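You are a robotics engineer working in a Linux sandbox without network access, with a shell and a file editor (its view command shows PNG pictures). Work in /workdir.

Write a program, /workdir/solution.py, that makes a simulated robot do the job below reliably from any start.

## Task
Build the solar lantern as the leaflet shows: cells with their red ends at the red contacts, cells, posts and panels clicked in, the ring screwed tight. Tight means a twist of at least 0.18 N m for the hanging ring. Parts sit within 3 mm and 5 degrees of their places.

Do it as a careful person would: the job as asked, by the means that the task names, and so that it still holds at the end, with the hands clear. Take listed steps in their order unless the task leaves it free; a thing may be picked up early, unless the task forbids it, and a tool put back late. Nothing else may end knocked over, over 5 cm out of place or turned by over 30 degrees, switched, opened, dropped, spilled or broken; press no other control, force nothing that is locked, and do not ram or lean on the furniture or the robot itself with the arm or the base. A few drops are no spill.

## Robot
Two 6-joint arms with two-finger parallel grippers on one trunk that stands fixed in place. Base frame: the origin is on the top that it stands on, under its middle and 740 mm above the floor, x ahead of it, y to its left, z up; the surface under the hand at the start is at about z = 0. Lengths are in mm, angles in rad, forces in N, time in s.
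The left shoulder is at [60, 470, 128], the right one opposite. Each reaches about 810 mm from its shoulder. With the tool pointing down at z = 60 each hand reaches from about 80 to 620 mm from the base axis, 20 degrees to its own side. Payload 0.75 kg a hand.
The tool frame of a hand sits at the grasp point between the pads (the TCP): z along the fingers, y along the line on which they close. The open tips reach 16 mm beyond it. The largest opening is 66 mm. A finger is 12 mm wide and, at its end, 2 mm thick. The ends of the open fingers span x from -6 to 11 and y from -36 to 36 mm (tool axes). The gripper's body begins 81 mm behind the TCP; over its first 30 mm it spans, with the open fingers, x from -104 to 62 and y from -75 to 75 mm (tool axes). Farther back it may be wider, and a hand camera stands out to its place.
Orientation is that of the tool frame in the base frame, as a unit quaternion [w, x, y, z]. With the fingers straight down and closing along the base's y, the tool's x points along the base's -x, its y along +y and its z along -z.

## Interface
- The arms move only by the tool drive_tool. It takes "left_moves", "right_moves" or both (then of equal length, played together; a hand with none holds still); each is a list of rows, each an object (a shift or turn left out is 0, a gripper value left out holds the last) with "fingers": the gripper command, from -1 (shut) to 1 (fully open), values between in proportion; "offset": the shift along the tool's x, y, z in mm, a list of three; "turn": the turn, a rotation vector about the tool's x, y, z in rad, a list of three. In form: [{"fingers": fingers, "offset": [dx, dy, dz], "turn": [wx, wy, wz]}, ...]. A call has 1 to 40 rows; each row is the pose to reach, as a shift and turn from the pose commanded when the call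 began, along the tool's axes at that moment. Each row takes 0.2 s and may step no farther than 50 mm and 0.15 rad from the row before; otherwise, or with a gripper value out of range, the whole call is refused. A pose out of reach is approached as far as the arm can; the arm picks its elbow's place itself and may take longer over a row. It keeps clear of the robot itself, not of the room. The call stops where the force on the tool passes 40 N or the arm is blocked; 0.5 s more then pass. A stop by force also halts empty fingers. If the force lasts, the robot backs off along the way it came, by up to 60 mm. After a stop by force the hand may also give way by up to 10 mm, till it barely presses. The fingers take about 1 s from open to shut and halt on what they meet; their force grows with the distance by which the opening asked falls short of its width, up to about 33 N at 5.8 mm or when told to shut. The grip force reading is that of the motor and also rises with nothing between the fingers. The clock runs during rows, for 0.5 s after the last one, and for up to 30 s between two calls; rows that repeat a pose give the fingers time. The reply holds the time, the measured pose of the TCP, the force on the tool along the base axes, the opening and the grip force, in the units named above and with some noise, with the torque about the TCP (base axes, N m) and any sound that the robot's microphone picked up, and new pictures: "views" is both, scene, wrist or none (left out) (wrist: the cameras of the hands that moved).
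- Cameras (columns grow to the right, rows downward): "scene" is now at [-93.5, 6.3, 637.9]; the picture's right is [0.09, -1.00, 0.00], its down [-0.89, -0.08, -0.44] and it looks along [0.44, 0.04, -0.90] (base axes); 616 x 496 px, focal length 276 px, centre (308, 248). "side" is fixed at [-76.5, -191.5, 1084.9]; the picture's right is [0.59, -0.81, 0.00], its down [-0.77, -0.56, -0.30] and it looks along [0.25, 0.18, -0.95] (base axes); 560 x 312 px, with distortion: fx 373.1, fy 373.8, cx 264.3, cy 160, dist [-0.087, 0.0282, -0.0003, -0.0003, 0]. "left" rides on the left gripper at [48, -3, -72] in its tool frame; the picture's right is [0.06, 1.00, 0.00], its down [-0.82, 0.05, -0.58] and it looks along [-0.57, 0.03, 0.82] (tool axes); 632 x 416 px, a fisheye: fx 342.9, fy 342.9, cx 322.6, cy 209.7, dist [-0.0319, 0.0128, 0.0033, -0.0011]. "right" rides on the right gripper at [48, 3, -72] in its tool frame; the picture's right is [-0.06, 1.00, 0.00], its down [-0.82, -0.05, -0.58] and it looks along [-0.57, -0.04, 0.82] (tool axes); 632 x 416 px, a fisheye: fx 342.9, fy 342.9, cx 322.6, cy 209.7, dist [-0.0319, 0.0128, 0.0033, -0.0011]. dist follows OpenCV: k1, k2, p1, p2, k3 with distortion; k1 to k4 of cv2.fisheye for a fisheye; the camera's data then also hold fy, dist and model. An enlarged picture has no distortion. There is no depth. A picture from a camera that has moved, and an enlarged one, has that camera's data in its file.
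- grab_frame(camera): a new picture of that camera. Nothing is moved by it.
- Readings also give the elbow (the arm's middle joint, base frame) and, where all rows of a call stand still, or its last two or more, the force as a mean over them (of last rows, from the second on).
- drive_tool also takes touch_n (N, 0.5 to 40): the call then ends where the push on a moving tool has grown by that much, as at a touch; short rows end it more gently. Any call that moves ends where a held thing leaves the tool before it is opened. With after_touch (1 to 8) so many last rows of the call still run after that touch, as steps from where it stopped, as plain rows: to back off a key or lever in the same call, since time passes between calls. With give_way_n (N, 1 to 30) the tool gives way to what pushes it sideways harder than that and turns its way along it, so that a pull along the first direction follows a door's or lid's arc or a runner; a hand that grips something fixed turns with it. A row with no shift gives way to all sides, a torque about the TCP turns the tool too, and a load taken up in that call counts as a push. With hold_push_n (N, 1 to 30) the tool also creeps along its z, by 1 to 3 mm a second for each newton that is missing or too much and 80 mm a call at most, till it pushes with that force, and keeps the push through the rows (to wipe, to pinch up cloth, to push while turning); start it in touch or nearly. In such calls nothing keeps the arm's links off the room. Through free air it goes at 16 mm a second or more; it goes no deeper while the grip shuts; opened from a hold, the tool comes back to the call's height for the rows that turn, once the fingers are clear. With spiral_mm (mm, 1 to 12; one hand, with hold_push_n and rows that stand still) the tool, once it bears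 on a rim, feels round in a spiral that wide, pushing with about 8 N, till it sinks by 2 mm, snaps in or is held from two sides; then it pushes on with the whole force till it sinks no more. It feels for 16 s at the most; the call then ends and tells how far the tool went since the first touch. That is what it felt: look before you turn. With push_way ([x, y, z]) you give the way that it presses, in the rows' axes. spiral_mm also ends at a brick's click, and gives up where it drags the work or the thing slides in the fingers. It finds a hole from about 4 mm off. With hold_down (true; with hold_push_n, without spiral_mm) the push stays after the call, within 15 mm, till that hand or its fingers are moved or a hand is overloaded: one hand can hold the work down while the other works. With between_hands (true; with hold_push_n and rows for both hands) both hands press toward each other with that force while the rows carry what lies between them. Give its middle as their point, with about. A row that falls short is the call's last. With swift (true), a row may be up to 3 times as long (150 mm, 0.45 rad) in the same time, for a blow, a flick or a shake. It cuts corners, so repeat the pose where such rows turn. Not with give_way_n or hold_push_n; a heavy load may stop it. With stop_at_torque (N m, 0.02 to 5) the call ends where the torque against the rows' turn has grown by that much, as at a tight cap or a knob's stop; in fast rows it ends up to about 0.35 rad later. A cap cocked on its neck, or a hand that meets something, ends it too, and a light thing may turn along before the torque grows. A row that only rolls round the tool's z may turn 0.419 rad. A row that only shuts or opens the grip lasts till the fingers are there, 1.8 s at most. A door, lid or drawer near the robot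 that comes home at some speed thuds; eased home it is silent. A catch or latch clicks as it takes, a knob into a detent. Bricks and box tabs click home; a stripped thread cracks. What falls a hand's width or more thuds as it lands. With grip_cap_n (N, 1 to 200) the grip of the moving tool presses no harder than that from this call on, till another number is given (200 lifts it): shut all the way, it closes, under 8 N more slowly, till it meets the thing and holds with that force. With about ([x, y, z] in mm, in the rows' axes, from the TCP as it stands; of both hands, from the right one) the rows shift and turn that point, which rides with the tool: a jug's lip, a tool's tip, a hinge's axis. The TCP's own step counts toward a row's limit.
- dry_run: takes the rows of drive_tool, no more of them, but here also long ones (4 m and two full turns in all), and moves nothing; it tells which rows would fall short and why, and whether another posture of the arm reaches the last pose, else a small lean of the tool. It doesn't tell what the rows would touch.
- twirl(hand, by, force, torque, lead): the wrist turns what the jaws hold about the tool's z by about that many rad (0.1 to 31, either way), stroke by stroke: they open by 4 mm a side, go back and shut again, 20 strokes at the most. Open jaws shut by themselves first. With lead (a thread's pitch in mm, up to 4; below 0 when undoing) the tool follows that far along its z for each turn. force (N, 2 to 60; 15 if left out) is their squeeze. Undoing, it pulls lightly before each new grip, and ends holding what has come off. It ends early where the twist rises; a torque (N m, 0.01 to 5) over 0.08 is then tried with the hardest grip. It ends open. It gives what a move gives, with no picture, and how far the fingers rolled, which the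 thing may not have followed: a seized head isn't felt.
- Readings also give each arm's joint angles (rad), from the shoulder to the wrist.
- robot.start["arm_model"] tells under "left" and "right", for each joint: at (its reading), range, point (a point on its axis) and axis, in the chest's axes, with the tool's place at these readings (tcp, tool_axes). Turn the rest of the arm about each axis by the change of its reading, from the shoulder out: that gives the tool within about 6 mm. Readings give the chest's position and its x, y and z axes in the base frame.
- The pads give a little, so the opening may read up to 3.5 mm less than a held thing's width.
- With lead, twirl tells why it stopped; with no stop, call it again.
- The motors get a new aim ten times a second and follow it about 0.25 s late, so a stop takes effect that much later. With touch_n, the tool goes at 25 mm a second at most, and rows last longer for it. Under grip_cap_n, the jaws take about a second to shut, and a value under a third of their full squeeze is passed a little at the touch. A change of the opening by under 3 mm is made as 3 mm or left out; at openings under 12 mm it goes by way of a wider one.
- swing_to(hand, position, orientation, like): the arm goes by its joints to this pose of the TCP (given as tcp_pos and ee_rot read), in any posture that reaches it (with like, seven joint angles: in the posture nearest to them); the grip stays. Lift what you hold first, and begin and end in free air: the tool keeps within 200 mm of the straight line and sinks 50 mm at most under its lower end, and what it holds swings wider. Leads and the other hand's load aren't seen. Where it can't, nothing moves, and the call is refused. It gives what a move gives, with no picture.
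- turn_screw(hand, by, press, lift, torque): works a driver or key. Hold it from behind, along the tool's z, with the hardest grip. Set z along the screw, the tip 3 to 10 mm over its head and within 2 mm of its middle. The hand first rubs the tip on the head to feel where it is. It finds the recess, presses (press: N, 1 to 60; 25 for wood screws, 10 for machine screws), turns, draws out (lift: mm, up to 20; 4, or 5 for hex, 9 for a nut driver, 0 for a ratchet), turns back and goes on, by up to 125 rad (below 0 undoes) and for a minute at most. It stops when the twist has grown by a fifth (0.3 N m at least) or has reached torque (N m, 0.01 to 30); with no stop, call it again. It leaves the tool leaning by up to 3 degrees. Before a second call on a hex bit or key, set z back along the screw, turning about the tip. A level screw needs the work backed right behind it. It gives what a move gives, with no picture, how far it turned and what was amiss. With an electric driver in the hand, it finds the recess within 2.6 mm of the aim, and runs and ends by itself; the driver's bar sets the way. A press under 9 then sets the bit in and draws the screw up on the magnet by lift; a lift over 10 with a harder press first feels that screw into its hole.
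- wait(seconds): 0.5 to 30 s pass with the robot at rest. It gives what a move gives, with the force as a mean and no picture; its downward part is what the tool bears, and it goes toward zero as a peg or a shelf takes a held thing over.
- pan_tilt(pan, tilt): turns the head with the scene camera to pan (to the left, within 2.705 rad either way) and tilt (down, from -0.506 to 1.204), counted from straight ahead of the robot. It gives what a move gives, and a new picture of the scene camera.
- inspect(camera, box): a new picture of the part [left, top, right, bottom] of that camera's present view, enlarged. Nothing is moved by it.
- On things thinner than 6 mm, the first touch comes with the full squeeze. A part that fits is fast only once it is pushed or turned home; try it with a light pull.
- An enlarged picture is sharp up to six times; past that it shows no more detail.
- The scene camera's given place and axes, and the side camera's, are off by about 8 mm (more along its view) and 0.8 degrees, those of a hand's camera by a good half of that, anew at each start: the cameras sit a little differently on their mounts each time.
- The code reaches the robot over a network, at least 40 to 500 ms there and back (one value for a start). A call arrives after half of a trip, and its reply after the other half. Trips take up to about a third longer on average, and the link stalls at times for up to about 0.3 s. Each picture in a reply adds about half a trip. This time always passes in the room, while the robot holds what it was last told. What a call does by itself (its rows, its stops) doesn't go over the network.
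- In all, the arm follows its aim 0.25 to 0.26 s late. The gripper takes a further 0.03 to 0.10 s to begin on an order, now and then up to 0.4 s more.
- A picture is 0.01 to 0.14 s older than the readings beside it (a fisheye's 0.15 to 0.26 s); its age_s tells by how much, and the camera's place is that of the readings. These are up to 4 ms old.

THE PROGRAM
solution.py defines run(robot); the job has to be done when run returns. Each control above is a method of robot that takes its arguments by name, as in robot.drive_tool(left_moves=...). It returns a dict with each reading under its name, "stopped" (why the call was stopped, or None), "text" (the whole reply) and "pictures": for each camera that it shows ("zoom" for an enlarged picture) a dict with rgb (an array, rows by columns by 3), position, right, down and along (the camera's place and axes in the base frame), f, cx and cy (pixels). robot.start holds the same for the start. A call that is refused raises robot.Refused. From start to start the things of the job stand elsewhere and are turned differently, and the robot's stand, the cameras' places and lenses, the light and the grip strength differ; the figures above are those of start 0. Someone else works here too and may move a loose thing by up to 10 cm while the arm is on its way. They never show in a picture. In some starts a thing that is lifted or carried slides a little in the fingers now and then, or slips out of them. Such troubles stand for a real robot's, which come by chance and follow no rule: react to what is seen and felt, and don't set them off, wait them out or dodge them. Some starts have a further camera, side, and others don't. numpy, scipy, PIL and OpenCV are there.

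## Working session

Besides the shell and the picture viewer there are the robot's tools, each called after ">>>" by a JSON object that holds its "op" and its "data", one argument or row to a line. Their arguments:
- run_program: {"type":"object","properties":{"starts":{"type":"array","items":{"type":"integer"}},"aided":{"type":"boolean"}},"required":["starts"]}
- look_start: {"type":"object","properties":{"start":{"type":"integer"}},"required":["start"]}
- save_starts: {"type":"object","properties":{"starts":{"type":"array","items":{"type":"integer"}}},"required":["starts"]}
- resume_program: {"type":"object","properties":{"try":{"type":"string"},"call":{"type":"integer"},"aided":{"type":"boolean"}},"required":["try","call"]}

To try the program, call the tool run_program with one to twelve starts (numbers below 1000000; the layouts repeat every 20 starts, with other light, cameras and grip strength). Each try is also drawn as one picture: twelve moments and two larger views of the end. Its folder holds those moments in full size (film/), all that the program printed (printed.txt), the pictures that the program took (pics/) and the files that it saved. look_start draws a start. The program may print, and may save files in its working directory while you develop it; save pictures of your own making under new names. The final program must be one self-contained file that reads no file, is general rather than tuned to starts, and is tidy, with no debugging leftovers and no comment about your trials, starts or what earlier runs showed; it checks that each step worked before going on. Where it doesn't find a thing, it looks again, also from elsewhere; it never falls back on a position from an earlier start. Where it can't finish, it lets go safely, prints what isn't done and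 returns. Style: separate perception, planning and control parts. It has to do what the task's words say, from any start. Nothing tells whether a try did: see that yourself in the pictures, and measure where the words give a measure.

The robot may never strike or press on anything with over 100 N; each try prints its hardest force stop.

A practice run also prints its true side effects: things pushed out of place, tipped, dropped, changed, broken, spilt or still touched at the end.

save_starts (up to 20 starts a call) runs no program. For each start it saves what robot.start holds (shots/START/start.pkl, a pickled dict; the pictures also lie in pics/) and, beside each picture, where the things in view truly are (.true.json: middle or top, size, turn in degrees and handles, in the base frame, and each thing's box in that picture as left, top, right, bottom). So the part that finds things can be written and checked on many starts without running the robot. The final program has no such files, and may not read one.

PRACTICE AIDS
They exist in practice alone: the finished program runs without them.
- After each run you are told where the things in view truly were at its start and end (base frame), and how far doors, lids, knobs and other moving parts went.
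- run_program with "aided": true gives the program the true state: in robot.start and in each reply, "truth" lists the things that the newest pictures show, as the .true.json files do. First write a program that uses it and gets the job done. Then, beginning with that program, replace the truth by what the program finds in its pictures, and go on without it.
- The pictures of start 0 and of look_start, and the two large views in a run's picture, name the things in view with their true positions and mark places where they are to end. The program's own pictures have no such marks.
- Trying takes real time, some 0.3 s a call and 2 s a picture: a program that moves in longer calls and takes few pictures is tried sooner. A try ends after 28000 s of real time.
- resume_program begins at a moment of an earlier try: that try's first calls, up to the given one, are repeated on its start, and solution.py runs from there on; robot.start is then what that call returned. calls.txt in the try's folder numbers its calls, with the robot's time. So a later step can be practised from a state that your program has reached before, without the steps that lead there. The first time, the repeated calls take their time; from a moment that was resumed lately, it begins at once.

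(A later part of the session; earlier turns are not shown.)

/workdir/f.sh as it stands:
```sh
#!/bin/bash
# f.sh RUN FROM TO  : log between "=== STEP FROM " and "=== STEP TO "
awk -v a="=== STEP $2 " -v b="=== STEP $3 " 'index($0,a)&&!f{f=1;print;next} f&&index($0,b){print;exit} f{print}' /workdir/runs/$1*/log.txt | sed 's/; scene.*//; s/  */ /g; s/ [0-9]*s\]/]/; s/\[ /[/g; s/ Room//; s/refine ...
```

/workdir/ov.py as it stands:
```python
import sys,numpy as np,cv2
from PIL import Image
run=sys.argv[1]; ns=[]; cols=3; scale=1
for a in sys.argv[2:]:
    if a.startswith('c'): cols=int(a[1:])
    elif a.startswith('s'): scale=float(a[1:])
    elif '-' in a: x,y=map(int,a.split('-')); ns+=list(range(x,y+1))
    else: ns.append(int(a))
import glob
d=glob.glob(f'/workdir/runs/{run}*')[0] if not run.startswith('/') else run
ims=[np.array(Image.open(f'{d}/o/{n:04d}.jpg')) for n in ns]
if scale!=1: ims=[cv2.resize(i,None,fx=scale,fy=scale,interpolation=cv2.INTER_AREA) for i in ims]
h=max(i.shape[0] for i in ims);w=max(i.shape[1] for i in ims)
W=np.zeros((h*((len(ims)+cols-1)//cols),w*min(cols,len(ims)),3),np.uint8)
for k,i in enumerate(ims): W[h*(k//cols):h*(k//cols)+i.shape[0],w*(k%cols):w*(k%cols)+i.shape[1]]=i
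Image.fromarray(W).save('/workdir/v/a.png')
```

```bash
cd /workdir && python3 ov.py 054_start114 201-208 c4 s0.6 && W=200 ./f.sh 054_start114 11 12 | sed -n 45,140p
```

```text
[618] track deck [209] 0.86/736 | 0.86/738 | 0.86/738 => -1.1 0.1 -0.0 |0.0 0.1 0.0
[618] === STEP 11 call 618 real 984 setbacks 1
[618] > install narrow pane (46.0,0.0,39.0 y90.0 l0.0)
[618] > insert left (46.0,0.0,39.0 y90.0 l0.0)
[618] > show_pane left
[621] R [210] finger 0.88/22, finger 0.00/0 ; left.tool 0.5 0.3 -1.2 |-0.0 0.1 -0.0
[621] track narrow pane [211] 0.52/54 | 0.87/91 | 0.87/89 WIDE => -1.1 0.0 6.1 |-0.0 -0.1 -0.0
[622] < travel (221.6,-14.9,222.1 y-160.2 l178.6) miss [-0.77 -1.02 1.11][-0.09 0.04 -0. ] F[4.6 -17.4 6. ] w1.9 load(46.8,-1.0,140.1 y-90.0 l0.1)
[622] > enter left (46.0,0.0,39.0 y-90.0 l0.0)
[622] > size_up left (46.0,0.0,39.0 y-90.0 l0.0)
[623] > check_pane left
[625] R [212] narrow pane 0.77/187 ; pinch 0.0 0.3 0.0 |0.1 0.0 0.3
[625] ends -0.5 0.0 0.5 |-0.0 0.7 0.0
[625] R [213] narrow pane 0.78/191 ; pinch 0.0 0.0 0.0 |0.0 0.0 0.0
[626] < travel (221.1,-15.4,222.6 y-159.9 l177.9) miss [1.8 -0.62 1.22][-0.13 -0.23 0.04] F[6. -18. 5.6] w1.9 load(47.5,1.9,140.2 y-90.0 l0.3)
[629] R [214, 215] deck 0.84/410, post 0.76/273, post 0.92/135, post 0.92/137, post 0.84/197, narrow pane 1.00/104 ; base 1.2 0.2 0.2 |0.1 -0.1 -0.0
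[630] < slide (221.0,-14.7,219.0 y-159.9 l177.6) miss [0.11 0.14 1.91][-0.05 0.01 -0.12] F[5.3 -17.4 5.4] w1.9 load(46.0,0.4,136.9 y-90.1 l1.3)
[631] < slide (221.0,-14.7,219.0 y-159.9 l177.6) miss [0. 0.24 1.81][-0.06 0.01 -0.13] F[4.2 -14. 4.1] w1.9 load(45.9,0.3,136.8 y-90.1 l1.3)
[632] < slide (221.0,-14.7,219.0 y-159.9 l177.6) miss [0.7 -0.66 0.62][-0.26 -0.13 -0.11] F[-0.1 -0.1 3.1] w1.9 load(47.3,0.7,135.6 y-90.1 l1.5)
[633] < dip (221.6,-16.4,208.0 y-159.9 l177.9) 7 miss [1.35 -2.27 6.6 ]  F[-3.6 12.1 -4.7] w1.9 load(48.7,0.7,130.6 y-89.9 l1.0)
[636] R [216, 217] deck 0.84/413, post 0.77/276, post 0.90/136, post 0.95/149, post 0.83/133, narrow pane 0.98/77 ; base -0.1 -0.2 0.3 |0.1 -0.1 0.0
[637] < dip (221.4,-16.4,208.1 y-159.9 l177.9) 3.50 miss [0.84 -2.8 3.54]  F[-1.8 6.5 -1.8] w1.9 load(49.1,0.0,127.5 y-89.9 l0.5)
[638] < dip (221.4,-16.4,208.1 y-159.9 l177.9) -4.50 miss [0.99 -4.03 -0.84]  F[-0.9 4. 3.5] w1.9 load(50.3,-0.3,123.2 y-89.9 l0.2)
[639] < dip (221.4,-16.4,208.1 y-159.9 l177.9) -7 miss [0.78 -3.6 -0.88]  F[-3.5 13. -2. ] w1.9 load(49.8,-0.3,123.1 y-89.9 l0.6)
[640] < slide (222.7,-20.7,223.1 y-159.8 l177.9) miss [1. -0.12 -1.53][0.22 -0.16 -0.12] F[-4.3 14.7 -6.5] w1.9 load(50.0,0.9,137.5 y-90.0 l0.8)
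[640] < enter False 
[640] ! insert the narrow pane doesn't enter
[640] ! install the narrow pane doesn't enter
[640] === STEP 11r2 call 640
[640] > recover
[641] < travel (340.0,423.1,240.0 y170.5 l180.0) miss [-1.98 -1.04 -3.61][-0.04 -0.16 -0.01] F[4.9 -3.1 3. ] w1.9
[641] > withdraw right
[641] > find_lantern
[642] track deck [218] 0.86/737 | 0.86/737 | 0.86/731 => -1.2 -0.1 -0.1 |0.0 0.1 -0.0
[642] === STEP 11 call 642 real 1043 setbacks 2
[642] > install narrow pane (46.0,0.0,39.0 y90.0 l0.0)
[642] > insert left (46.0,0.0,39.0 y90.0 l0.0)
[642] > show_pane left
[645] R [219] finger 0.88/23, finger 0.00/0 ; left.tool 0.5 0.4 -1.4 |-0.0 0.1 -0.0
[645] track narrow pane [220] 0.90/95 | 0.90/95 | 0.90/95 => 0.3 0.0 1.5 |-0.0 -0.6 -0.0
[646] < travel (219.5,-15.9,224.5 y20.1 l178.8) miss [0.47 -1.22 0.57][-0.23 -0.15 -0. ] F[-2.6 9.6 -3.6] w1.9 load(47.8,0.3,139.6 y90.0 l0.3)
[646] > enter left (46.0,0.0,39.0 y90.0 l0.0)
[646] > size_up left (46.0,0.0,39.0 y90.0 l0.0)
[647] > check_pane left
[649] R [221] narrow pane 0.67/165 ; pinch 0.0 -0.1 0.0 |-0.1 0.0 -0.0
[649] ends -0.3 0.0 0.5 |-0.0 0.9 -0.0
[649] R [222] narrow pane 0.69/171 ; pinch -0.0 0.0 0.0 |0.0 -0.0 -0.0
[650] < travel (220.0,-15.8,225.0 y20.0 l177.8) miss [2.57 0.66 -0.85][0.28 -0.1 0.16] F[5.1 -16.1 6.2] w1.9 load(46.0,3.1,138.1 y90.2 l0.3)
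[653] R [223, 224] deck 0.73/315, post 0.80/157, post 0.90/134, post 0.94/139, post 0.75/233, narrow pane 0.94/106 ; base 1.1 0.1 0.6 |0.6 -0.1 -0.0
[653] > in_scene narrow pane
[654] R [225] narrow pane 0.95/133 
[654] < in_scene 0.95 
[655] < slide (219.8,-15.3,221.4 y19.9 l177.8) miss [-0.01 -0.09 0.26][-0.03 0.05 0. ] F[6.1 -16.3 6. ] w1.9 load(46.4,1.6,135.3 y90.0 l1.2)
[656] < dip (220.4,-17.1,210.4 y20.0 l178.3) 7 miss [0.46 -2.32 8.23]  F[-4.2 14.2 -6.6] w1.9 load(48.7,1.3,132.2 y90.0 l1.3)
[659] R [226, 227] deck 0.85/306, post 0.72/199, post 0.90/137, post 0.93/142, post 0.59/205, narrow pane 0.91/77 ; base 0.0 -0.3 -0.4 |0.1 -0.1 0.0
[660] < dip (221.0,-17.0,209.4 y20.0 l177.8) 3.50 miss [0.69 -1.59 5.12]  F[-4.6 14.5 -6.3] w1.9 load(48.1,1.0,129.1 y90.0 l0.6)
[661] < dip (221.0,-17.0,209.4 y20.0 l177.8) -4.50 miss [0.64 -2. -0.71]  F[-3.5 11.4 -3.7] w1.9 load(48.4,0.9,123.3 y90.0 l0.4)
[662] < dip (221.0,-17.0,209.4 y20.0 l177.8) -7 miss [-0.51 -0.52 -4.74]  F[-6.2 14.6 -5.7] w1.9 load(46.7,0.3,119.3 y89.9 l1.1)
[662] < enter True 
[662] > lower left (46.0,0.0,39.0 y90.0 l0.0)
[663] < slide (220.2,-17.0,197.4 y20.0 l177.8) miss [-0.5 0.02 0.47][-0.06 0.1 -0.1 ] F[3.4 -15.1 3.8] w1.9 load(45.9,-0.5,112.5 y89.9 l0.1)
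[664] < slide (220.2,-17.0,174.4 y20.0 l177.8) miss [-0.75 0.84 0.37][-0.06 -0.03 -0.03] F[3.6 -14.7 2.9] w1.9 load(45.1,-0.3,89.4 y90.0 l0.1)
[665] < slide (220.2,-17.0,134.4 y20.0 l177.8) miss [-0.45 1.22 -1.06][-0.08 0.25 -0.15] F[0.4 -2.7 3.5] w1.9 load(44.7,-0.4,47.9 y89.9 l0.3)
[666] < slide (220.2,-17.0,128.4 y20.0 l177.8) miss [-0.84 0.73 0.05][0.15 0.02 -0.14] F[1.2 -1.3 2.9] w1.9 load(44.8,-0.5,43.0 y89.9 l0.1)
[667] < relax F[-2.3 6.7 -3.2] w1.9 load(45.0,-0.5,42.8 y89.8 l0.2)
[670] R [228, 229] deck 0.77/462, post 0.85/141, post 0.91/155, post 0.92/180, post 0.73/316, narrow pane 0.76/32 ; base -0.8 -0.2 0.5 |0.4 -0.1 0.0
[670] < lower True 
[670] < insert (46.0,0.0,39.0 y90.0 l0.0) 
[670] > fasten left (46.0,0.0,39.0 y90.0 l0.0)
[670] > let_go left base (46.0,0.0,39.0 y90.0 l0.0)
[672] < slide (220.7,-16.3,169.5 y19.8 l178.0) miss [0.56 0.46 -1.34][0.35 -0.01 0.03] F[-4.2 12.8 -4. ] w10.8
[673] > secure narrow pane
[673] clicks 6
[673] TRUE base (198.0,30.0,0.0 y-71.0 l0.0) wide frosted pane [-1. 37.] z40.0 y1 t0; narrow frosted pane [46. 1.] z40.0 y-89 t0; wide frosted pane [1. -34.] z40.0 y1 t0
[673] === STEP 12 call 673 real 1106 setbacks 0
```

View /workdir/v/a.png

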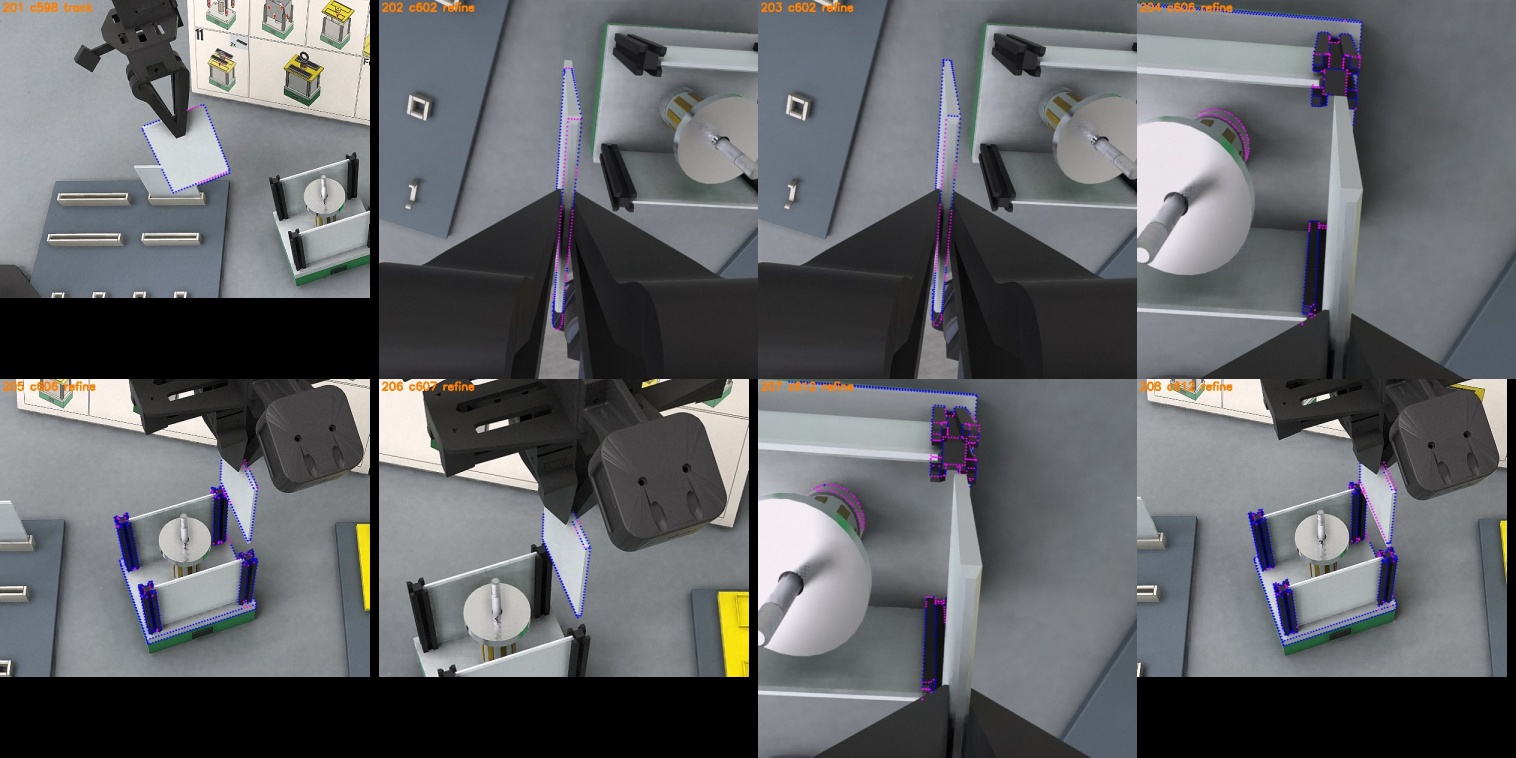

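```bash
cd /workdir && cat src/f_arm.py
```

```text
# ---------------------------------------------------------------- control

STIFFNESS = np.array([43.0, 265.0, 227.0, 78.0, 37.0, 17.0])    # N m per rad
DRAG = np.array([4.5, 0.3, 0.3, 2.0, 1.3, 3.7]) / 1000          # rad of lag from friction without load
DROOP = np.array([0, 0, 0, 0, -0.002, 0])                       # rad by which a freed joint rests off its aim
SHOULDER = np.eye(6)[1]
NOTCH = 0.0008                                                  # half a step of a motor, in rad


class Setback(Exception):
    """Something did not go as planned."""


class Link:
    """Calls the robot, and keeps the hands' models abreast of its readings."""

    def __init__(self, robot):
        self.robot = robot
        self.hands = [Hand(side, robot.start) for side in ("left", "right")]
        self.snaps = self.pops = 0      # how often a click fit has been heard to take, and to let go
        self.reply = robot.start

    @property
    def clicks(self):
        return self.snaps - self.pops

    def call(self, name, **arguments):
        try:
            reply = getattr(self.robot, name)(**arguments)
        except self.robot.Refused as refusal:
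            raise Setback(f"{name} was refused: {refusal}") from refusal
        sounds = " ".join(line for line in reply["text"].splitlines() if line.startswith("heard"))
        self.snaps, self.pops = self.snaps + sounds.count("snap"), self.pops + sounds.count("pop")
        if "left_tcp_pos" in reply:
            self.reply = reply
            for hand in self.hands:
                angles = np.array(reply[f"{hand.side}_joint angles"])[JOINTS]
                hand.update(hand.chain.sharpened(angles, reply[f"{hand.side}_tcp_pos"]), reply[f"{hand.side}_grip_width"])
        return reply


class Arm:
    """Drives one soft arm, aiming each joint ahead of its goal by what weight and friction cost it."""

    def __init__(self, link, hand):
        self.link, self.hand, self.chain = link, hand, hand.chain
        self.way = np.ones(6)
        self.bias, self.droop = np.zeros((2, 6)), DROOP
        self.aim = hand.q - self.chain.weight(hand.q) / STIFFNESS
        self.in_step = False

    def lag(self, q, way):
        sag = self.chain.weight(q) / STIFFNESS
        return sag - way * (DRAG + 0.56 * np.abs(sag)) + np.where(way > 0, *self.bias)

    def neutral(self, step=0.0):
        """The aim that bears just the arm's weight, where it is or a step further on."""
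        q = self.hand.q + step
        return q - self.chain.weight(q) / STIFFNESS - self.droop

    def learn(self, miss, gain):
        """Correct the lag, for the way each joint went last, by how far it has come to rest beyond its goal."""
        self.bias = np.clip(self.bias + gain * np.clip(miss, -0.008, 0.008) * [self.way > 0, self.way < 0], -0.02, 0.02)

    def driven(self, step, joints, push=0.0):
        """The aim for a step or a push, in which only these joints are driven through their friction."""
        moving = np.isin(range(6), joints) & (np.abs(step + push) > NOTCH / 2)
        self.way = np.where(moving, np.sign(step + push), self.way)
        q = self.hand.q + step
        return np.where(moving, q - self.lag(q, self.way), self.neutral(step)) + push

    def synchronise(self):
        """After a stop the commanded pose is uncertain; in free air, command it outright."""
        if not self.in_step:
            aim = self.neutral()
            pose = self.chain.pose(aim)
            *xyz, w = Rotation.from_matrix(pose.R).as_quat().tolist()
            like = np.insert(aim, 2, 0.0).tolist()
            with contextlib.suppress(Setback):
                self.link.call("swing_to", hand=self.hand.side, position=pose.p.tolist(), orientation=[w, *xyz], like=like)
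                self.aim, self.in_step = aim, True

    def send(self, aims):
        """Play a list of joint aims, one a row."""
        while aims:
            origin, rows = self.chain.pose(self.aim), []
            for aim in aims[:40]:
                twist = origin.twist_to(self.chain.pose(aim))
                if np.linalg.norm(twist[3:]) > 2.9:
                    break
                rows.append({"offset": twist[:3].tolist(), "turn": twist[3:].tolist()})
            reply = self.link.call("drive_tool", **{f"{self.hand.side}_moves": rows})
            self.aim, aims = aims[len(rows) - 1], aims[len(rows):]
            stopped, load = reply["stopped"] or ("at the end of its reach" * ("out of reach" in reply["text"])), self.hand.load
            if stopped:
                self.aim, self.in_step = self.hand.q, False
            if load and ("left the tool" in stopped or self.hand.width < max(load.kind.width - 5.5, 0.5)):
                self.hand.drop()
                raise Setback(f"the {load.kind.name} slipped out of the fingers")
            if stopped:
                raise Setback(f"the arm was {stopped}")

    def spaced(self, aims, pace):
        """Fill in aims so that no step is longer than pace."""
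        filled = [self.aim]
        for aim in aims:
            count = int(stride(self.chain.pose(filled[-1]), self.chain.pose(aim)) / pace) + 1
            filled += list(np.linspace(filled[-1], aim, count + 1)[1:])
        return filled[1:]

    def follow(self, path, pace, free=True):
        """Go along a list of postures, easing in and out. In free air the misses teach the lag."""
        poses = [self.chain.pose(q) for q in path]
        lengths = np.cumsum([0] + [stride(a, b) + 1e-6 for a, b in zip(poses, poses[1:])])
        marks, step = [0.0], 0.0
        while marks[-1] < lengths[-1]:
            step = min(pace, 2 * step + 4, 0.45 * (lengths[-1] - marks[-1]) + 0.8)
            marks.append(marks[-1] + step)
        postures = np.array([np.interp(marks[1:], lengths, angles) for angles in np.transpose(path)]).T
        sent, driven, aims = self.hand.q, np.zeros(6, bool), [self.neutral()]
        for q in postures:
            moving = (np.abs(q - sent) > NOTCH) | (driven & ((q - sent) * self.way > 0))
            self.way = np.where(moving, np.sign(q - sent), self.way)
            sent, driven = np.where(moving, q, sent), driven | moving
            aims.append(np.where(moving, q - self.lag(q, self.way), aims[-1]))
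        self.send(self.spaced(aims[1:], 29.0) + aims[-1:])
        if free:
            self.learn((self.hand.q - sent) * driven, 0.35)

    def slide(self, goal, pace=10.0, free=True, via=()):
        """Move the tool straight to a pose, by way of others if those are named."""
        self.synchronise()
        path = [self.hand.q]
        for pose in [*via, goal]:
            leg = straight(self.hand, path[-1], pose)
            if leg is None or self.hand.leeway(leg[-1]) < -0.05:
                raise Setback("a pose is out of reach")
            path += leg[1:]
        self.follow(path, pace, free)

    def drag(self, way):
        """Move the tool some way along what it touches, bearing lightly on it."""
        start = self.hand.tool.pose.raised(-2.5)
        self.slide(start.shifted(way), 6.0, free=False, via=[start])
        self.relax()

    def travel(self, room, goal):
        self.synchronise()
        route = plan_route(self.hand, room, goal) or plan_escape(self.hand, room, goal)
        if route is None:
            raise Setback("there is no free route")
        self.go(route)

    def go(self, route):
        self.synchronise()
        self.follow(route, 20.0 if self.hand.load else 26.0)

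    def attempt(self, route):
        """Try a route with an empty hand. Returns whether it got to the end."""
        with contextlib.suppress(Setback):
            self.go(route)
            return True
        return False

    def settle(self, goal, point, tolerance=1.3):
        """Bring the tool to a pose, judged at a point that is given in its frame."""
        for _ in range(3):
            if np.linalg.norm(self.hand.tool.pose(point) - goal(point)) < tolerance and gap(self.hand.tool.pose, goal)[1] < 0.7:
                break
            self.slide(goal)

    def motion(self, point):
        """How a point, given in the tool's frame, shifts and turns with each joint."""
        return self.chain.jacobian(self.hand.q + self.hand.offsets, self.hand.tool.pose(point))

    def hover(self, goal, point, height):
        """Go to where a dip by the shoulder takes the tool to a pose, and a point that rides with it so far down."""
        q = self.hand.joints_for(goal, self.hand.q)
        if q is None:
            raise Setback("a pose is out of reach")
        self.settle(self.hand.pose_at(q + SHOULDER * height / self.motion(point)[2, 1]), point)

    def dip(self, goal, point, height):
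        """Lower a point by the shoulder, to some height over its goal, and steer it there with the wrist.

        While the shoulder moves, the wrist's joints are shaken free of their friction and settle close to their aims."""
        pose, J, step = self.hand.tool.pose, self.motion(point), np.zeros(6)
        miss = np.r_[goal(point) - pose(point), rotvec(goal.R @ pose.R.T)[2]]
        step[[1, 3, 4, 5]] = np.linalg.solve(J[[0, 1, 2, 5]][:, [1, 3, 4, 5]], miss)
        step += SHOULDER * height / J[2, 1]
        wanted, aim = self.hand.q + step, self.driven(step, [1, 5])
        self.send(self.spaced([aim], 8.0) + [aim])
        if height > 0:
            self.droop = self.droop + [0, 0, 0, 0.5, 0.5, 0] * np.clip(self.hand.q - wanted, -0.008, 0.008)

    def stir(self, point, radius):
        """Circle a point with the wrist, while the push on it stays as it is."""
        steps = np.linalg.solve(self.motion(point)[:2, 3:5], circle(radius, 0, 6)[:, :2].T).T
        self.send([self.aim + np.r_[0, 0, 0, step, 0] for step in steps for _ in range(2)] + [self.aim] * 2)

    def press(self, force, point, sideways=(0, 0)):
        """Push down at a point, given in the tool's frame, and keep pushing. Only the shoulder goes along.

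        Returns the force as it reads."""
        aim = self.driven(np.zeros(6), [1], np.r_[sideways, -force] @ self.motion(point)[:3] / 1000 / STIFFNESS)
        self.send(self.spaced([aim], 3.0) + [aim] * 2)
        return np.linalg.norm(self.link.reply[f"{self.hand.side}_force"])

    def relax(self):
        """Take the force off the tool without moving it."""
        self.send(self.spaced([self.neutral()], 6.0))

    def roll_left(self):
        """How much farther the tool can turn about its own axis."""
        return self.chain.limits[5, 1] - 0.2 - self.chain.handedness * self.hand.q[5]

    def roll(self, angle, pause=0):
        """Turn the tool about its own axis. Returns the twist on it, read after a pause of so many rows."""
        aim = self.aim + np.eye(6)[5] * angle * self.chain.handedness
        self.send(self.spaced([aim], 50.0) + [aim] * pause)
        return -self.hand.tool.pose.R[:, 2] @ self.link.reply[f"{self.hand.side}_torque"]

    def jaws(self, width):
        command = float(np.clip(2 * width / WIDEST - 1, -1, 1))
        self.link.call("drive_tool", **{f"{self.hand.side}_moves": [{"fingers": command}]})
        return self.hand.width

    def squeeze(self, force):
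        """Keep the jaws shut, from now on with no more than this force."""
        self.link.call("drive_tool", **{f"{self.hand.side}_moves": [{"fingers": -1.0}] * 3}, grip_cap_n=force)
```

```bash
cd /workdir && W=170 ./f.sh 054_start119 9 10 | grep -v "> \|finger\|in_scene" | sed -n 7,90p; echo; W=170 ./f.sh 054_start120 9 10 | grep -v "> \|finger\|in_scene" | sed -n 7,50p
```

```text
[483] < fetch left 
[487] < travel (251.5,29.8,225.0 y91.8 l176.9) miss [-0.32 1.8 3.8 ][-0.36 -0.02 0.02] F[5. -10.6 3.5] w1.8 load(-1.2,35.9,142.9 y-180.0 l0.4)
[490] R [170] wide pane 0.86/256 ; pinch 0.0 0.1 -0.0 |0.0 0.0 -0.3
[490] ends -0.5 0.0 0.0 |0.0 0.7 -0.0
[490] R [171] wide pane 0.86/256 ; pinch 0.0 0.0 -0.0 |0.0 0.0 -0.0
[491] < travel (251.4,30.5,225.0 y91.4 l176.2) miss [0. 0.49 0.51][-0. -0.11 0.07] F[4.9 -11.5 4.5] w1.8 load(-0.4,36.3,139.5 y-179.9 l0.1)
[494] R [172, 173] deck 0.84/333, post 0.82/318, post 0.95/254, post 0.91/211, post 0.86/176, wide pane 0.84/134 ; base -0.8 -0.1 -0.2 |0.1 0.1 0.1
[495] R [174] wide pane 0.83/156 
[496] < slide (250.4,32.7,220.8 y91.4 l175.1) miss [-0.19 -0.25 -0.17][-0.06 0.08 0.04] F[4.5 -11.8 3.3] w1.8 load(0.0,35.9,134.8 y-180.0 l1.3)
[497] < dip (251.2,30.9,210.0 y91.5 l176.4) 7 miss [0.29 0.46 5.58]  F[-5. 8.9 -4.5] w1.8 load(-0.7,36.5,129.6 y-179.9 l0.7)
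[500] R [175, 176] deck 0.85/321, post 0.82/326, post 0.91/226, post 0.94/213, post 0.82/173, wide pane 0.79/127 ; base 0.2 0.0 -0.0 |0.1 0.1 0.0
[501] < dip (251.2,30.8,210.1 y91.5 l176.3) 3.50 miss [-0.78 0.53 2.45]  F[-2.7 7.8 -1.9] w1.8 load(-0.7,35.4,126.5 y-179.9 l0.2)
[502] < dip (251.2,30.8,210.1 y91.5 l176.3) -4.50 miss [0.09 -1.95 -1.63]  F[-2. 3.9 2.6] w1.8 load(1.8,36.2,122.4 y-179.9 l0.2)
[503] < dip (251.2,30.8,210.1 y91.5 l176.3) -7 miss [0.15 -2.06 -1.62]  F[-4.1 7.7 1.2] w1.8 load(1.9,36.2,122.4 y-179.9 l0.3)
[504] < slide (251.7,28.9,225.1 y91.6 l176.2) miss [0.22 -0.2 -0.31][0.02 -0. -0.02] F[-4.1 9.7 -5.2] w1.8 load(2.1,36.5,138.7 y-179.9 l0.3)
[504] < enter False 
[504] ! insert the wide pane doesn't enter
[504] ! install the wide pane doesn't enter
[504] === STEP 9r1 call 504
[505] < travel (340.0,423.1,240.0 y170.5 l180.0) miss [0.34 1.05 -0.77][0.16 -0.07 0.07] F[1.7 0.2 0.1] w1.8
[506] === STEP 9 call 506 real 729 setbacks 1
[510] < travel (251.9,31.2,224.7 y91.3 l177.0) miss [-1.22 -0.07 3.12][-0.42 -0.35 -0.02] F[3.5 -8. 2.8] w1.8 load(0.8,35.4,142.2 y180.0 l0.5)
[513] R [180] wide pane 0.85/252 ; pinch 0.0 -0.0 -0.0 |0.0 0.0 0.0
[513] ends -0.2 0.0 0.0 |-0.0 0.9 -0.0
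[513] R [181] wide pane 0.86/255 ; pinch -0.0 -0.0 -0.0 |0.0 -0.0 -0.0
[514] < travel (251.9,31.6,224.7 y91.3 l176.0) miss [0.84 1.22 -0.46][0.24 0. 0.09] F[5.6 -10.1 3.8] w1.8 load(-1.4,37.0,138.5 y-179.9 l0.2)
[517] R [182, 183] deck 0.82/290, post 0.83/325, post 0.93/246, post 0.91/205, post 0.88/184, wide pane 0.77/123 ; base 0.2 -0.5 -0.2 |0.1 0.2 0.0
[518] < slide (250.5,32.8,220.8 y91.3 l175.0) miss [1.05 -0.13 0.18][-0.24 0.05 0.12] F[5.8 -11.8 3.9] w1.8 load(0.2,37.1,135.2 y-179.9 l1.5)
[519] < dip (251.3,31.0,209.9 y91.4 l176.3) 7 miss [-0.31 1.27 5.68]  F[-2.6 6.3 -1.9] w1.8 load(-1.5,35.9,129.7 y179.8 l0.5)
[522] R [184, 185] deck 0.84/331, post 0.81/324, post 0.93/228, post 0.90/208, post 0.88/184, wide pane 0.84/137 ; base 0.0 -0.1 -0.1 |0.1 0.1 0.0
[523] < dip (251.2,31.0,210.0 y91.4 l176.2) 3.50 miss [-0.57 -0.03 2.21]  F[-4.7 8.4 -3.6] w1.8 load(-0.2,35.6,126.2 y180.0 l0.5)
[524] < dip (251.2,31.0,210.0 y91.4 l176.2) -4.50 miss [0.28 -1.13 -2.09]  F[-1.4 1.6 -0.4] w1.8 load(0.9,36.4,121.9 y-180.0 l0.4)
[525] < dip (251.2,31.0,210.0 y91.4 l176.2) -7 miss [0.64 -1.52 -2.78]  F[-0.8 0. 4.1] w1.8 load(1.3,36.7,121.2 y-179.9 l0.4)
[526] < slide (252.4,29.8,225.0 y91.5 l176.0) miss [0.31 0.2 -0.98][-0.04 -0.04 -0.06] F[-2.1 4.9 -2.3] w1.8 load(1.2,37.2,138.0 y180.0 l0.4)
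[526] < enter False 
[526] ! insert the wide pane doesn't enter
[526] ! install the wide pane doesn't enter
[526] === STEP 9r2 call 526
[527] < travel (340.0,423.1,240.0 y170.5 l180.0) miss [0.25 -0.43 -1.44][-0.01 0.2 0.08] F[5.9 -0.4 2.5] w1.8
[528] === STEP 9 call 528 real 769 setbacks 2
[532] < travel (252.0,31.1,224.7 y91.3 l177.0) miss [-0.05 0.03 1.21][-0.27 -0.23 -0.05] F[4.2 -10.3 4. ] w1.8 load(0.4,36.4,140.2 y179.9 l0.4)
[535] R [189] wide pane 0.85/250 ; pinch 0.0 0.0 -0.0 |-0.0 0.0 0.0
[535] ends -0.2 0.0 0.0 |-0.0 0.9 -0.0
[535] R [190] wide pane 0.86/255 ; pinch 0.0 -0.0 -0.0 |0.0 -0.0 -0.0
[536] < travel (252.0,31.5,224.7 y91.3 l176.0) miss [0.44 -0.38 0.1 ][-0.08 -0.02 0.05] F[3.5 -6.8 0.7] w1.8 load(0.6,36.6,139.1 y-180.0 l0.1)
[539] R [191, 192] deck 0.85/332, post 0.81/311, post 0.95/256, post 0.92/212, post 0.87/177, wide pane 0.78/125 ; base 0.4 -0.3 -0.2 |0.1 0.1 0.0
[540] R [193] wide pane 0.73/137 
[541] < slide (251.6,32.6,220.7 y91.3 l175.0) miss [0.72 -0.55 -0.44][-0.03 -0.03 0.06] F[5.1 -10.6 3.1] w1.8 load(0.4,37.8,134.6 y-179.9 l1.3)
[542] < dip (252.4,30.8,209.9 y91.3 l176.2) 7 miss [0.12 -0.39 4.82]  F[-3.2 6.7 -2.6] w1.8 load(0.2,37.1,128.8 y-180.0 l0.6)
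[545] R [194, 195] deck 0.82/278, post 0.82/317, post 0.92/220, post 0.88/205, post 0.89/179, wide pane 0.84/134 ; base 0.0 -0.5 -0.2 |0.1 0.1 0.0
[546] < dip (252.0,30.8,209.9 y91.3 l176.2) 3.50 miss [-0.04 -1.16 2.32]  F[-3. 6.6 -3.2] w1.8 load(1.0,36.9,126.3 y-180.0 l0.4)
[547] < dip (252.0,30.8,209.9 y91.3 l176.2) -4.50 miss [0.08 -0.68 -5.22]  F[-2.8 7.7 -1.5] w1.8 load(0.5,37.0,118.8 y180.0 l0.7)
[547] < enter True 
[548] < slide (251.2,30.8,197.9 y91.3 l176.2) miss [-0.25 -0.56 0.18][0.06 0.04 0.11] F[5. -10.8 2.4] w1.8 load(0.3,35.8,112.2 y-179.9 l0.1)
[549] < slide (251.2,30.8,174.9 y91.3 l176.2) miss [-0.25 -0.26 0.98][0.06 0.04 0.22] F[4.3 -11.4 1.4] w1.8 load(0.1,35.8,90.0 y-179.8 l0.1)
[550] < slide (251.2,30.8,134.9 y91.3 l176.2) miss [-0.21 0.34 -0.19][0.28 0.08 -0. ] F[0. -1.3 2.9] w1.8 load(-0.8,35.7,48.8 y180.0 l0.3)
[551] < slide (251.2,30.8,128.9 y91.3 l176.2) miss [-0.3 0.75 -2.59][0.21 0.04 -0.07] F[0.8 -3.1 1.8] w1.8 load(-1.1,35.7,40.4 y179.9 l0.2)
[552] < relax F[-1.8 3.9 -3.6] w1.8 load(-1.6,35.4,40.6 y179.9 l0.4)
[555] R [196, 197] deck 0.88/535, post 0.84/452, post 0.88/149, post 0.90/171, post 0.85/210, wide pane 0.69/42 ; base -0.7 -0.1 0.2 |0.2 0.0 0.1
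[555] < lower True 
[555] < insert (0.0,36.0,39.0 y-180.0 l0.0) 
[557] < slide (251.2,33.2,167.0 y91.3 l176.1) miss [0.37 -0.85 0.55][-0.1 -0. -0.03] F[-0.2 -0.3 -3.8] w10.8
[558] clicks 6
[558] TRUE base (215.0,22.0,0.0 y-88.0 l0.0) wide frosted pane [-1. 37.] z40.0 y-1 t0
[558] === STEP 10 call 558 real 808 setbacks 0

[537] < fetch left 
[541] < travel (235.5,42.4,224.1 y109.9 l177.3) miss [0.56 -0.21 1.59][0.04 -0.02 0.12] F[-3.6 11.8 -5.3] w1.7 load(0.5,36.5,140.6 y-179.9 l0.0)
[544] R [186] wide pane 0.75/214 ; pinch 0.0 0.2 -0.0 |0.1 0.0 -0.1
[544] ends -0.2 0.0 0.0 |0.0 0.9 -0.0
[544] R [187] wide pane 0.78/223 ; pinch 0.0 -0.0 0.0 |0.0 -0.0 -0.0
[545] < travel (235.1,42.8,224.1 y109.8 l176.4) miss [0.35 0.66 0.46][0.12 0.08 0.02] F[4.8 -9. 3.3] w1.7 load(-0.6,36.5,139.4 y-180.0 l0.1)
[548] R [188, 189] deck 0.83/264, post 0.89/145, post 0.93/176, post 0.86/293, post 0.91/160, wide pane 0.45/75 ; base -0.7 0.5 0.0 |-0.1 0.0 -0.1
[549] R [190] wide pane 0.78/172 
[550] < slide (234.9,45.2,220.1 y109.6 l175.1) miss [-0.33 -0.11 -0.04][0.03 -0.07 -0.28] F[4.2 -11.5 4.7] w1.7 load(-0.1,35.6,135.0 y179.7 l1.4)
[551] < dip (235.7,43.3,209.3 y109.6 l176.5) 7 miss [0.18 -1.41 10.21]  F[0.5 1.1 2. ] w1.7 load(1.3,35.6,134.2 y179.9 l1.6)
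[554] R [191, 192] deck 0.79/250, post 0.91/143, post 0.92/147, post 0.88/290, post 0.87/161, wide pane 0.43/73 ; base 0.2 0.0 -0.7 |-0.0 -0.0 -0.1
[555] < dip (235.6,43.2,208.5 y109.6 l176.4) 3.50 miss [-1.13 1.72 3.65]  F[-1.4 5.4 -2. ] w1.7 load(-2.0,35.5,127.7 y180.0 l0.1)
[556] < dip (235.6,43.2,208.5 y109.6 l176.4) -4.50 miss [-0.2 0.7 2.35]  F[-3.1 6.1 5.1] w1.7 load(-0.7,36.0,126.3 y-180.0 l0.1)
[557] < dip (235.6,43.2,208.5 y109.6 l176.4) -7 miss [0.65 -1.39 1.03]  F[-3.5 8.3 5.5] w1.7 load(1.6,36.1,125.0 y-180.0 l0.1)
[558] < slide (236.2,41.8,223.5 y109.6 l176.4) miss [0.12 -0.62 0.53][-0.02 0. -0.01] F[-3.8 11.2 -5.3] w1.7 load(2.2,36.0,139.5 y180.0 l0.1)
[558] < enter False 
[558] ! insert the wide pane doesn't enter
[558] ! install the wide pane doesn't enter
[558] === STEP 9r1 call 558
[559] < travel (340.0,423.0,240.0 y170.5 l180.0) miss [0.59 -0.41 -0.44][-0.1 -0.1 0.06] F[7.9 -1.3 3. ] w1.7
[560] === STEP 9 call 560 real 798 setbacks 1
[564] < travel (234.9,44.6,229.7 y109.6 l173.4) miss [-0.34 -0.46 0.85][-0.23 -0.22 -0.13] F[4.2 -9.3 3.9] w1.7 load(1.0,36.0,139.9 y179.9 l0.3)
[567] R [196] wide pane 0.91/231 ; pinch 0.0 0.0 -0.0 |-0.0 0.0 0.0
[567] ends -0.5 0.0 0.0 |0.0 0.9 -0.0
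[567] R [197] wide pane 0.93/236 ; pinch 0.0 0.0 -0.0 |0.0 0.0 -0.0
[568] < travel (234.6,45.3,229.7 y109.6 l172.5) miss [0.55 0.04 -0.12][0.09 -0.01 0.01] F[5.6 -10.9 3.8] w1.7 load(0.2,36.9,138.9 y-180.0 l0.1)
[571] R [198, 199] deck 0.80/249, post 0.89/137, post 0.93/145, post 0.91/248, post 0.92/211, wide pane 0.82/138 ; base 0.4 -0.1 -0.5 |-0.0 0.0 -0.1
[572] < slide (234.3,46.7,225.5 y109.6 l171.3) miss [-0.55 -0.29 0.21][-0.09 0.03 0.08] F[4.2 -10.1 4.1] w1.7 load(0.1,35.3,135.2 y-179.9 l1.4)
[573] < dip (235.2,44.7,214.7 y109.6 l172.6) 7 miss [0.35 -0.4 8.18]  F[-1.8 4. -1. ] w1.7 load(0.5,36.2,132.2 y179.9 l1.2)
[576] R [200, 201] deck 0.79/256, post 0.89/138, post 0.92/133, post 0.91/254, post 0.89/195, wide pane 0.87/147 ; base -0.1 -0.1 -0.1 |-0.0 0.0 0.0
[577] < dip (235.1,44.7,215.1 y109.6 l172.6) 3.50 miss [-0.83 2.2 2.11]  F[-4. 11.1 -4.4] w1.7 load(-2.4,35.9,126.1 y180.0 l0.2)
[578] < dip (235.1,44.7,215.1 y109.6 l172.6) -4.50 miss [-0.71 0.77 -4.55]  F[-3.4 8. -1.8] w1.7 load(-1.0,35.6,119.4 y-179.9 l0.7)
[578] < enter True 
[579] < slide (235.1,44.7,203.1 y109.6 l172.6) miss [0.17 -0.09 0.02][0.11 -0.07 -0.13] F[3.7 -12.3 2.8] w1.7 load(-0.0,36.2,112.0 y179.9 l0.1)
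[580] < slide (235.1,44.7,180.1 y109.6 l172.6) miss [-0.37 -0.22 -1.27][0.21 0.09 0.08] F[2.3 -3.1 3.1] w1.7 load(-0.3,35.5,87.7 y-179.9 l0.2)
[581] < slide (235.1,44.7,140.1 y109.6 l172.6) miss [0.09 -0.18 -0.46][0.23 0.08 -0.05] F[0. -1.9 3.4] w1.7 load(-0.2,36.0,48.5 y180.0 l0.2)
[582] < slide (235.1,44.7,134.1 y109.6 l172.6) miss [0.24 -0.25 0.03][-0.07 -0.05 -0.03] F[2.2 -5.8 1.2] w1.7 load(0.5,36.2,43.0 y180.0 l0.1)
[583] < relax F[-2.2 4.5 -2.3] w1.7 load(0.3,36.0,43.2 y179.9 l0.0)
[586] R [202, 203] deck 0.82/354, post 0.86/185, post 0.89/132, post 0.85/552, post 0.86/117, wide pane 0.68/41 ; base 0.6 -0.1 0.1 |-0.0 0.0 -0.2
[586] < lower True 
[586] < insert (0.0,36.0,39.0 y-180.0 l0.0) 
[588] < slide (234.0,49.3,174.4 y109.5 l172.5) miss [0.14 -0.23 0.55][0.04 0.01 0. ] F[0.5 0.4 -5.8] w10.7
[589] clicks 6
[589] TRUE base (203.0,26.0,0.0 y-70.0 l0.0) wide frosted pane [-1. 36.] z40.0 y-1 t0
```

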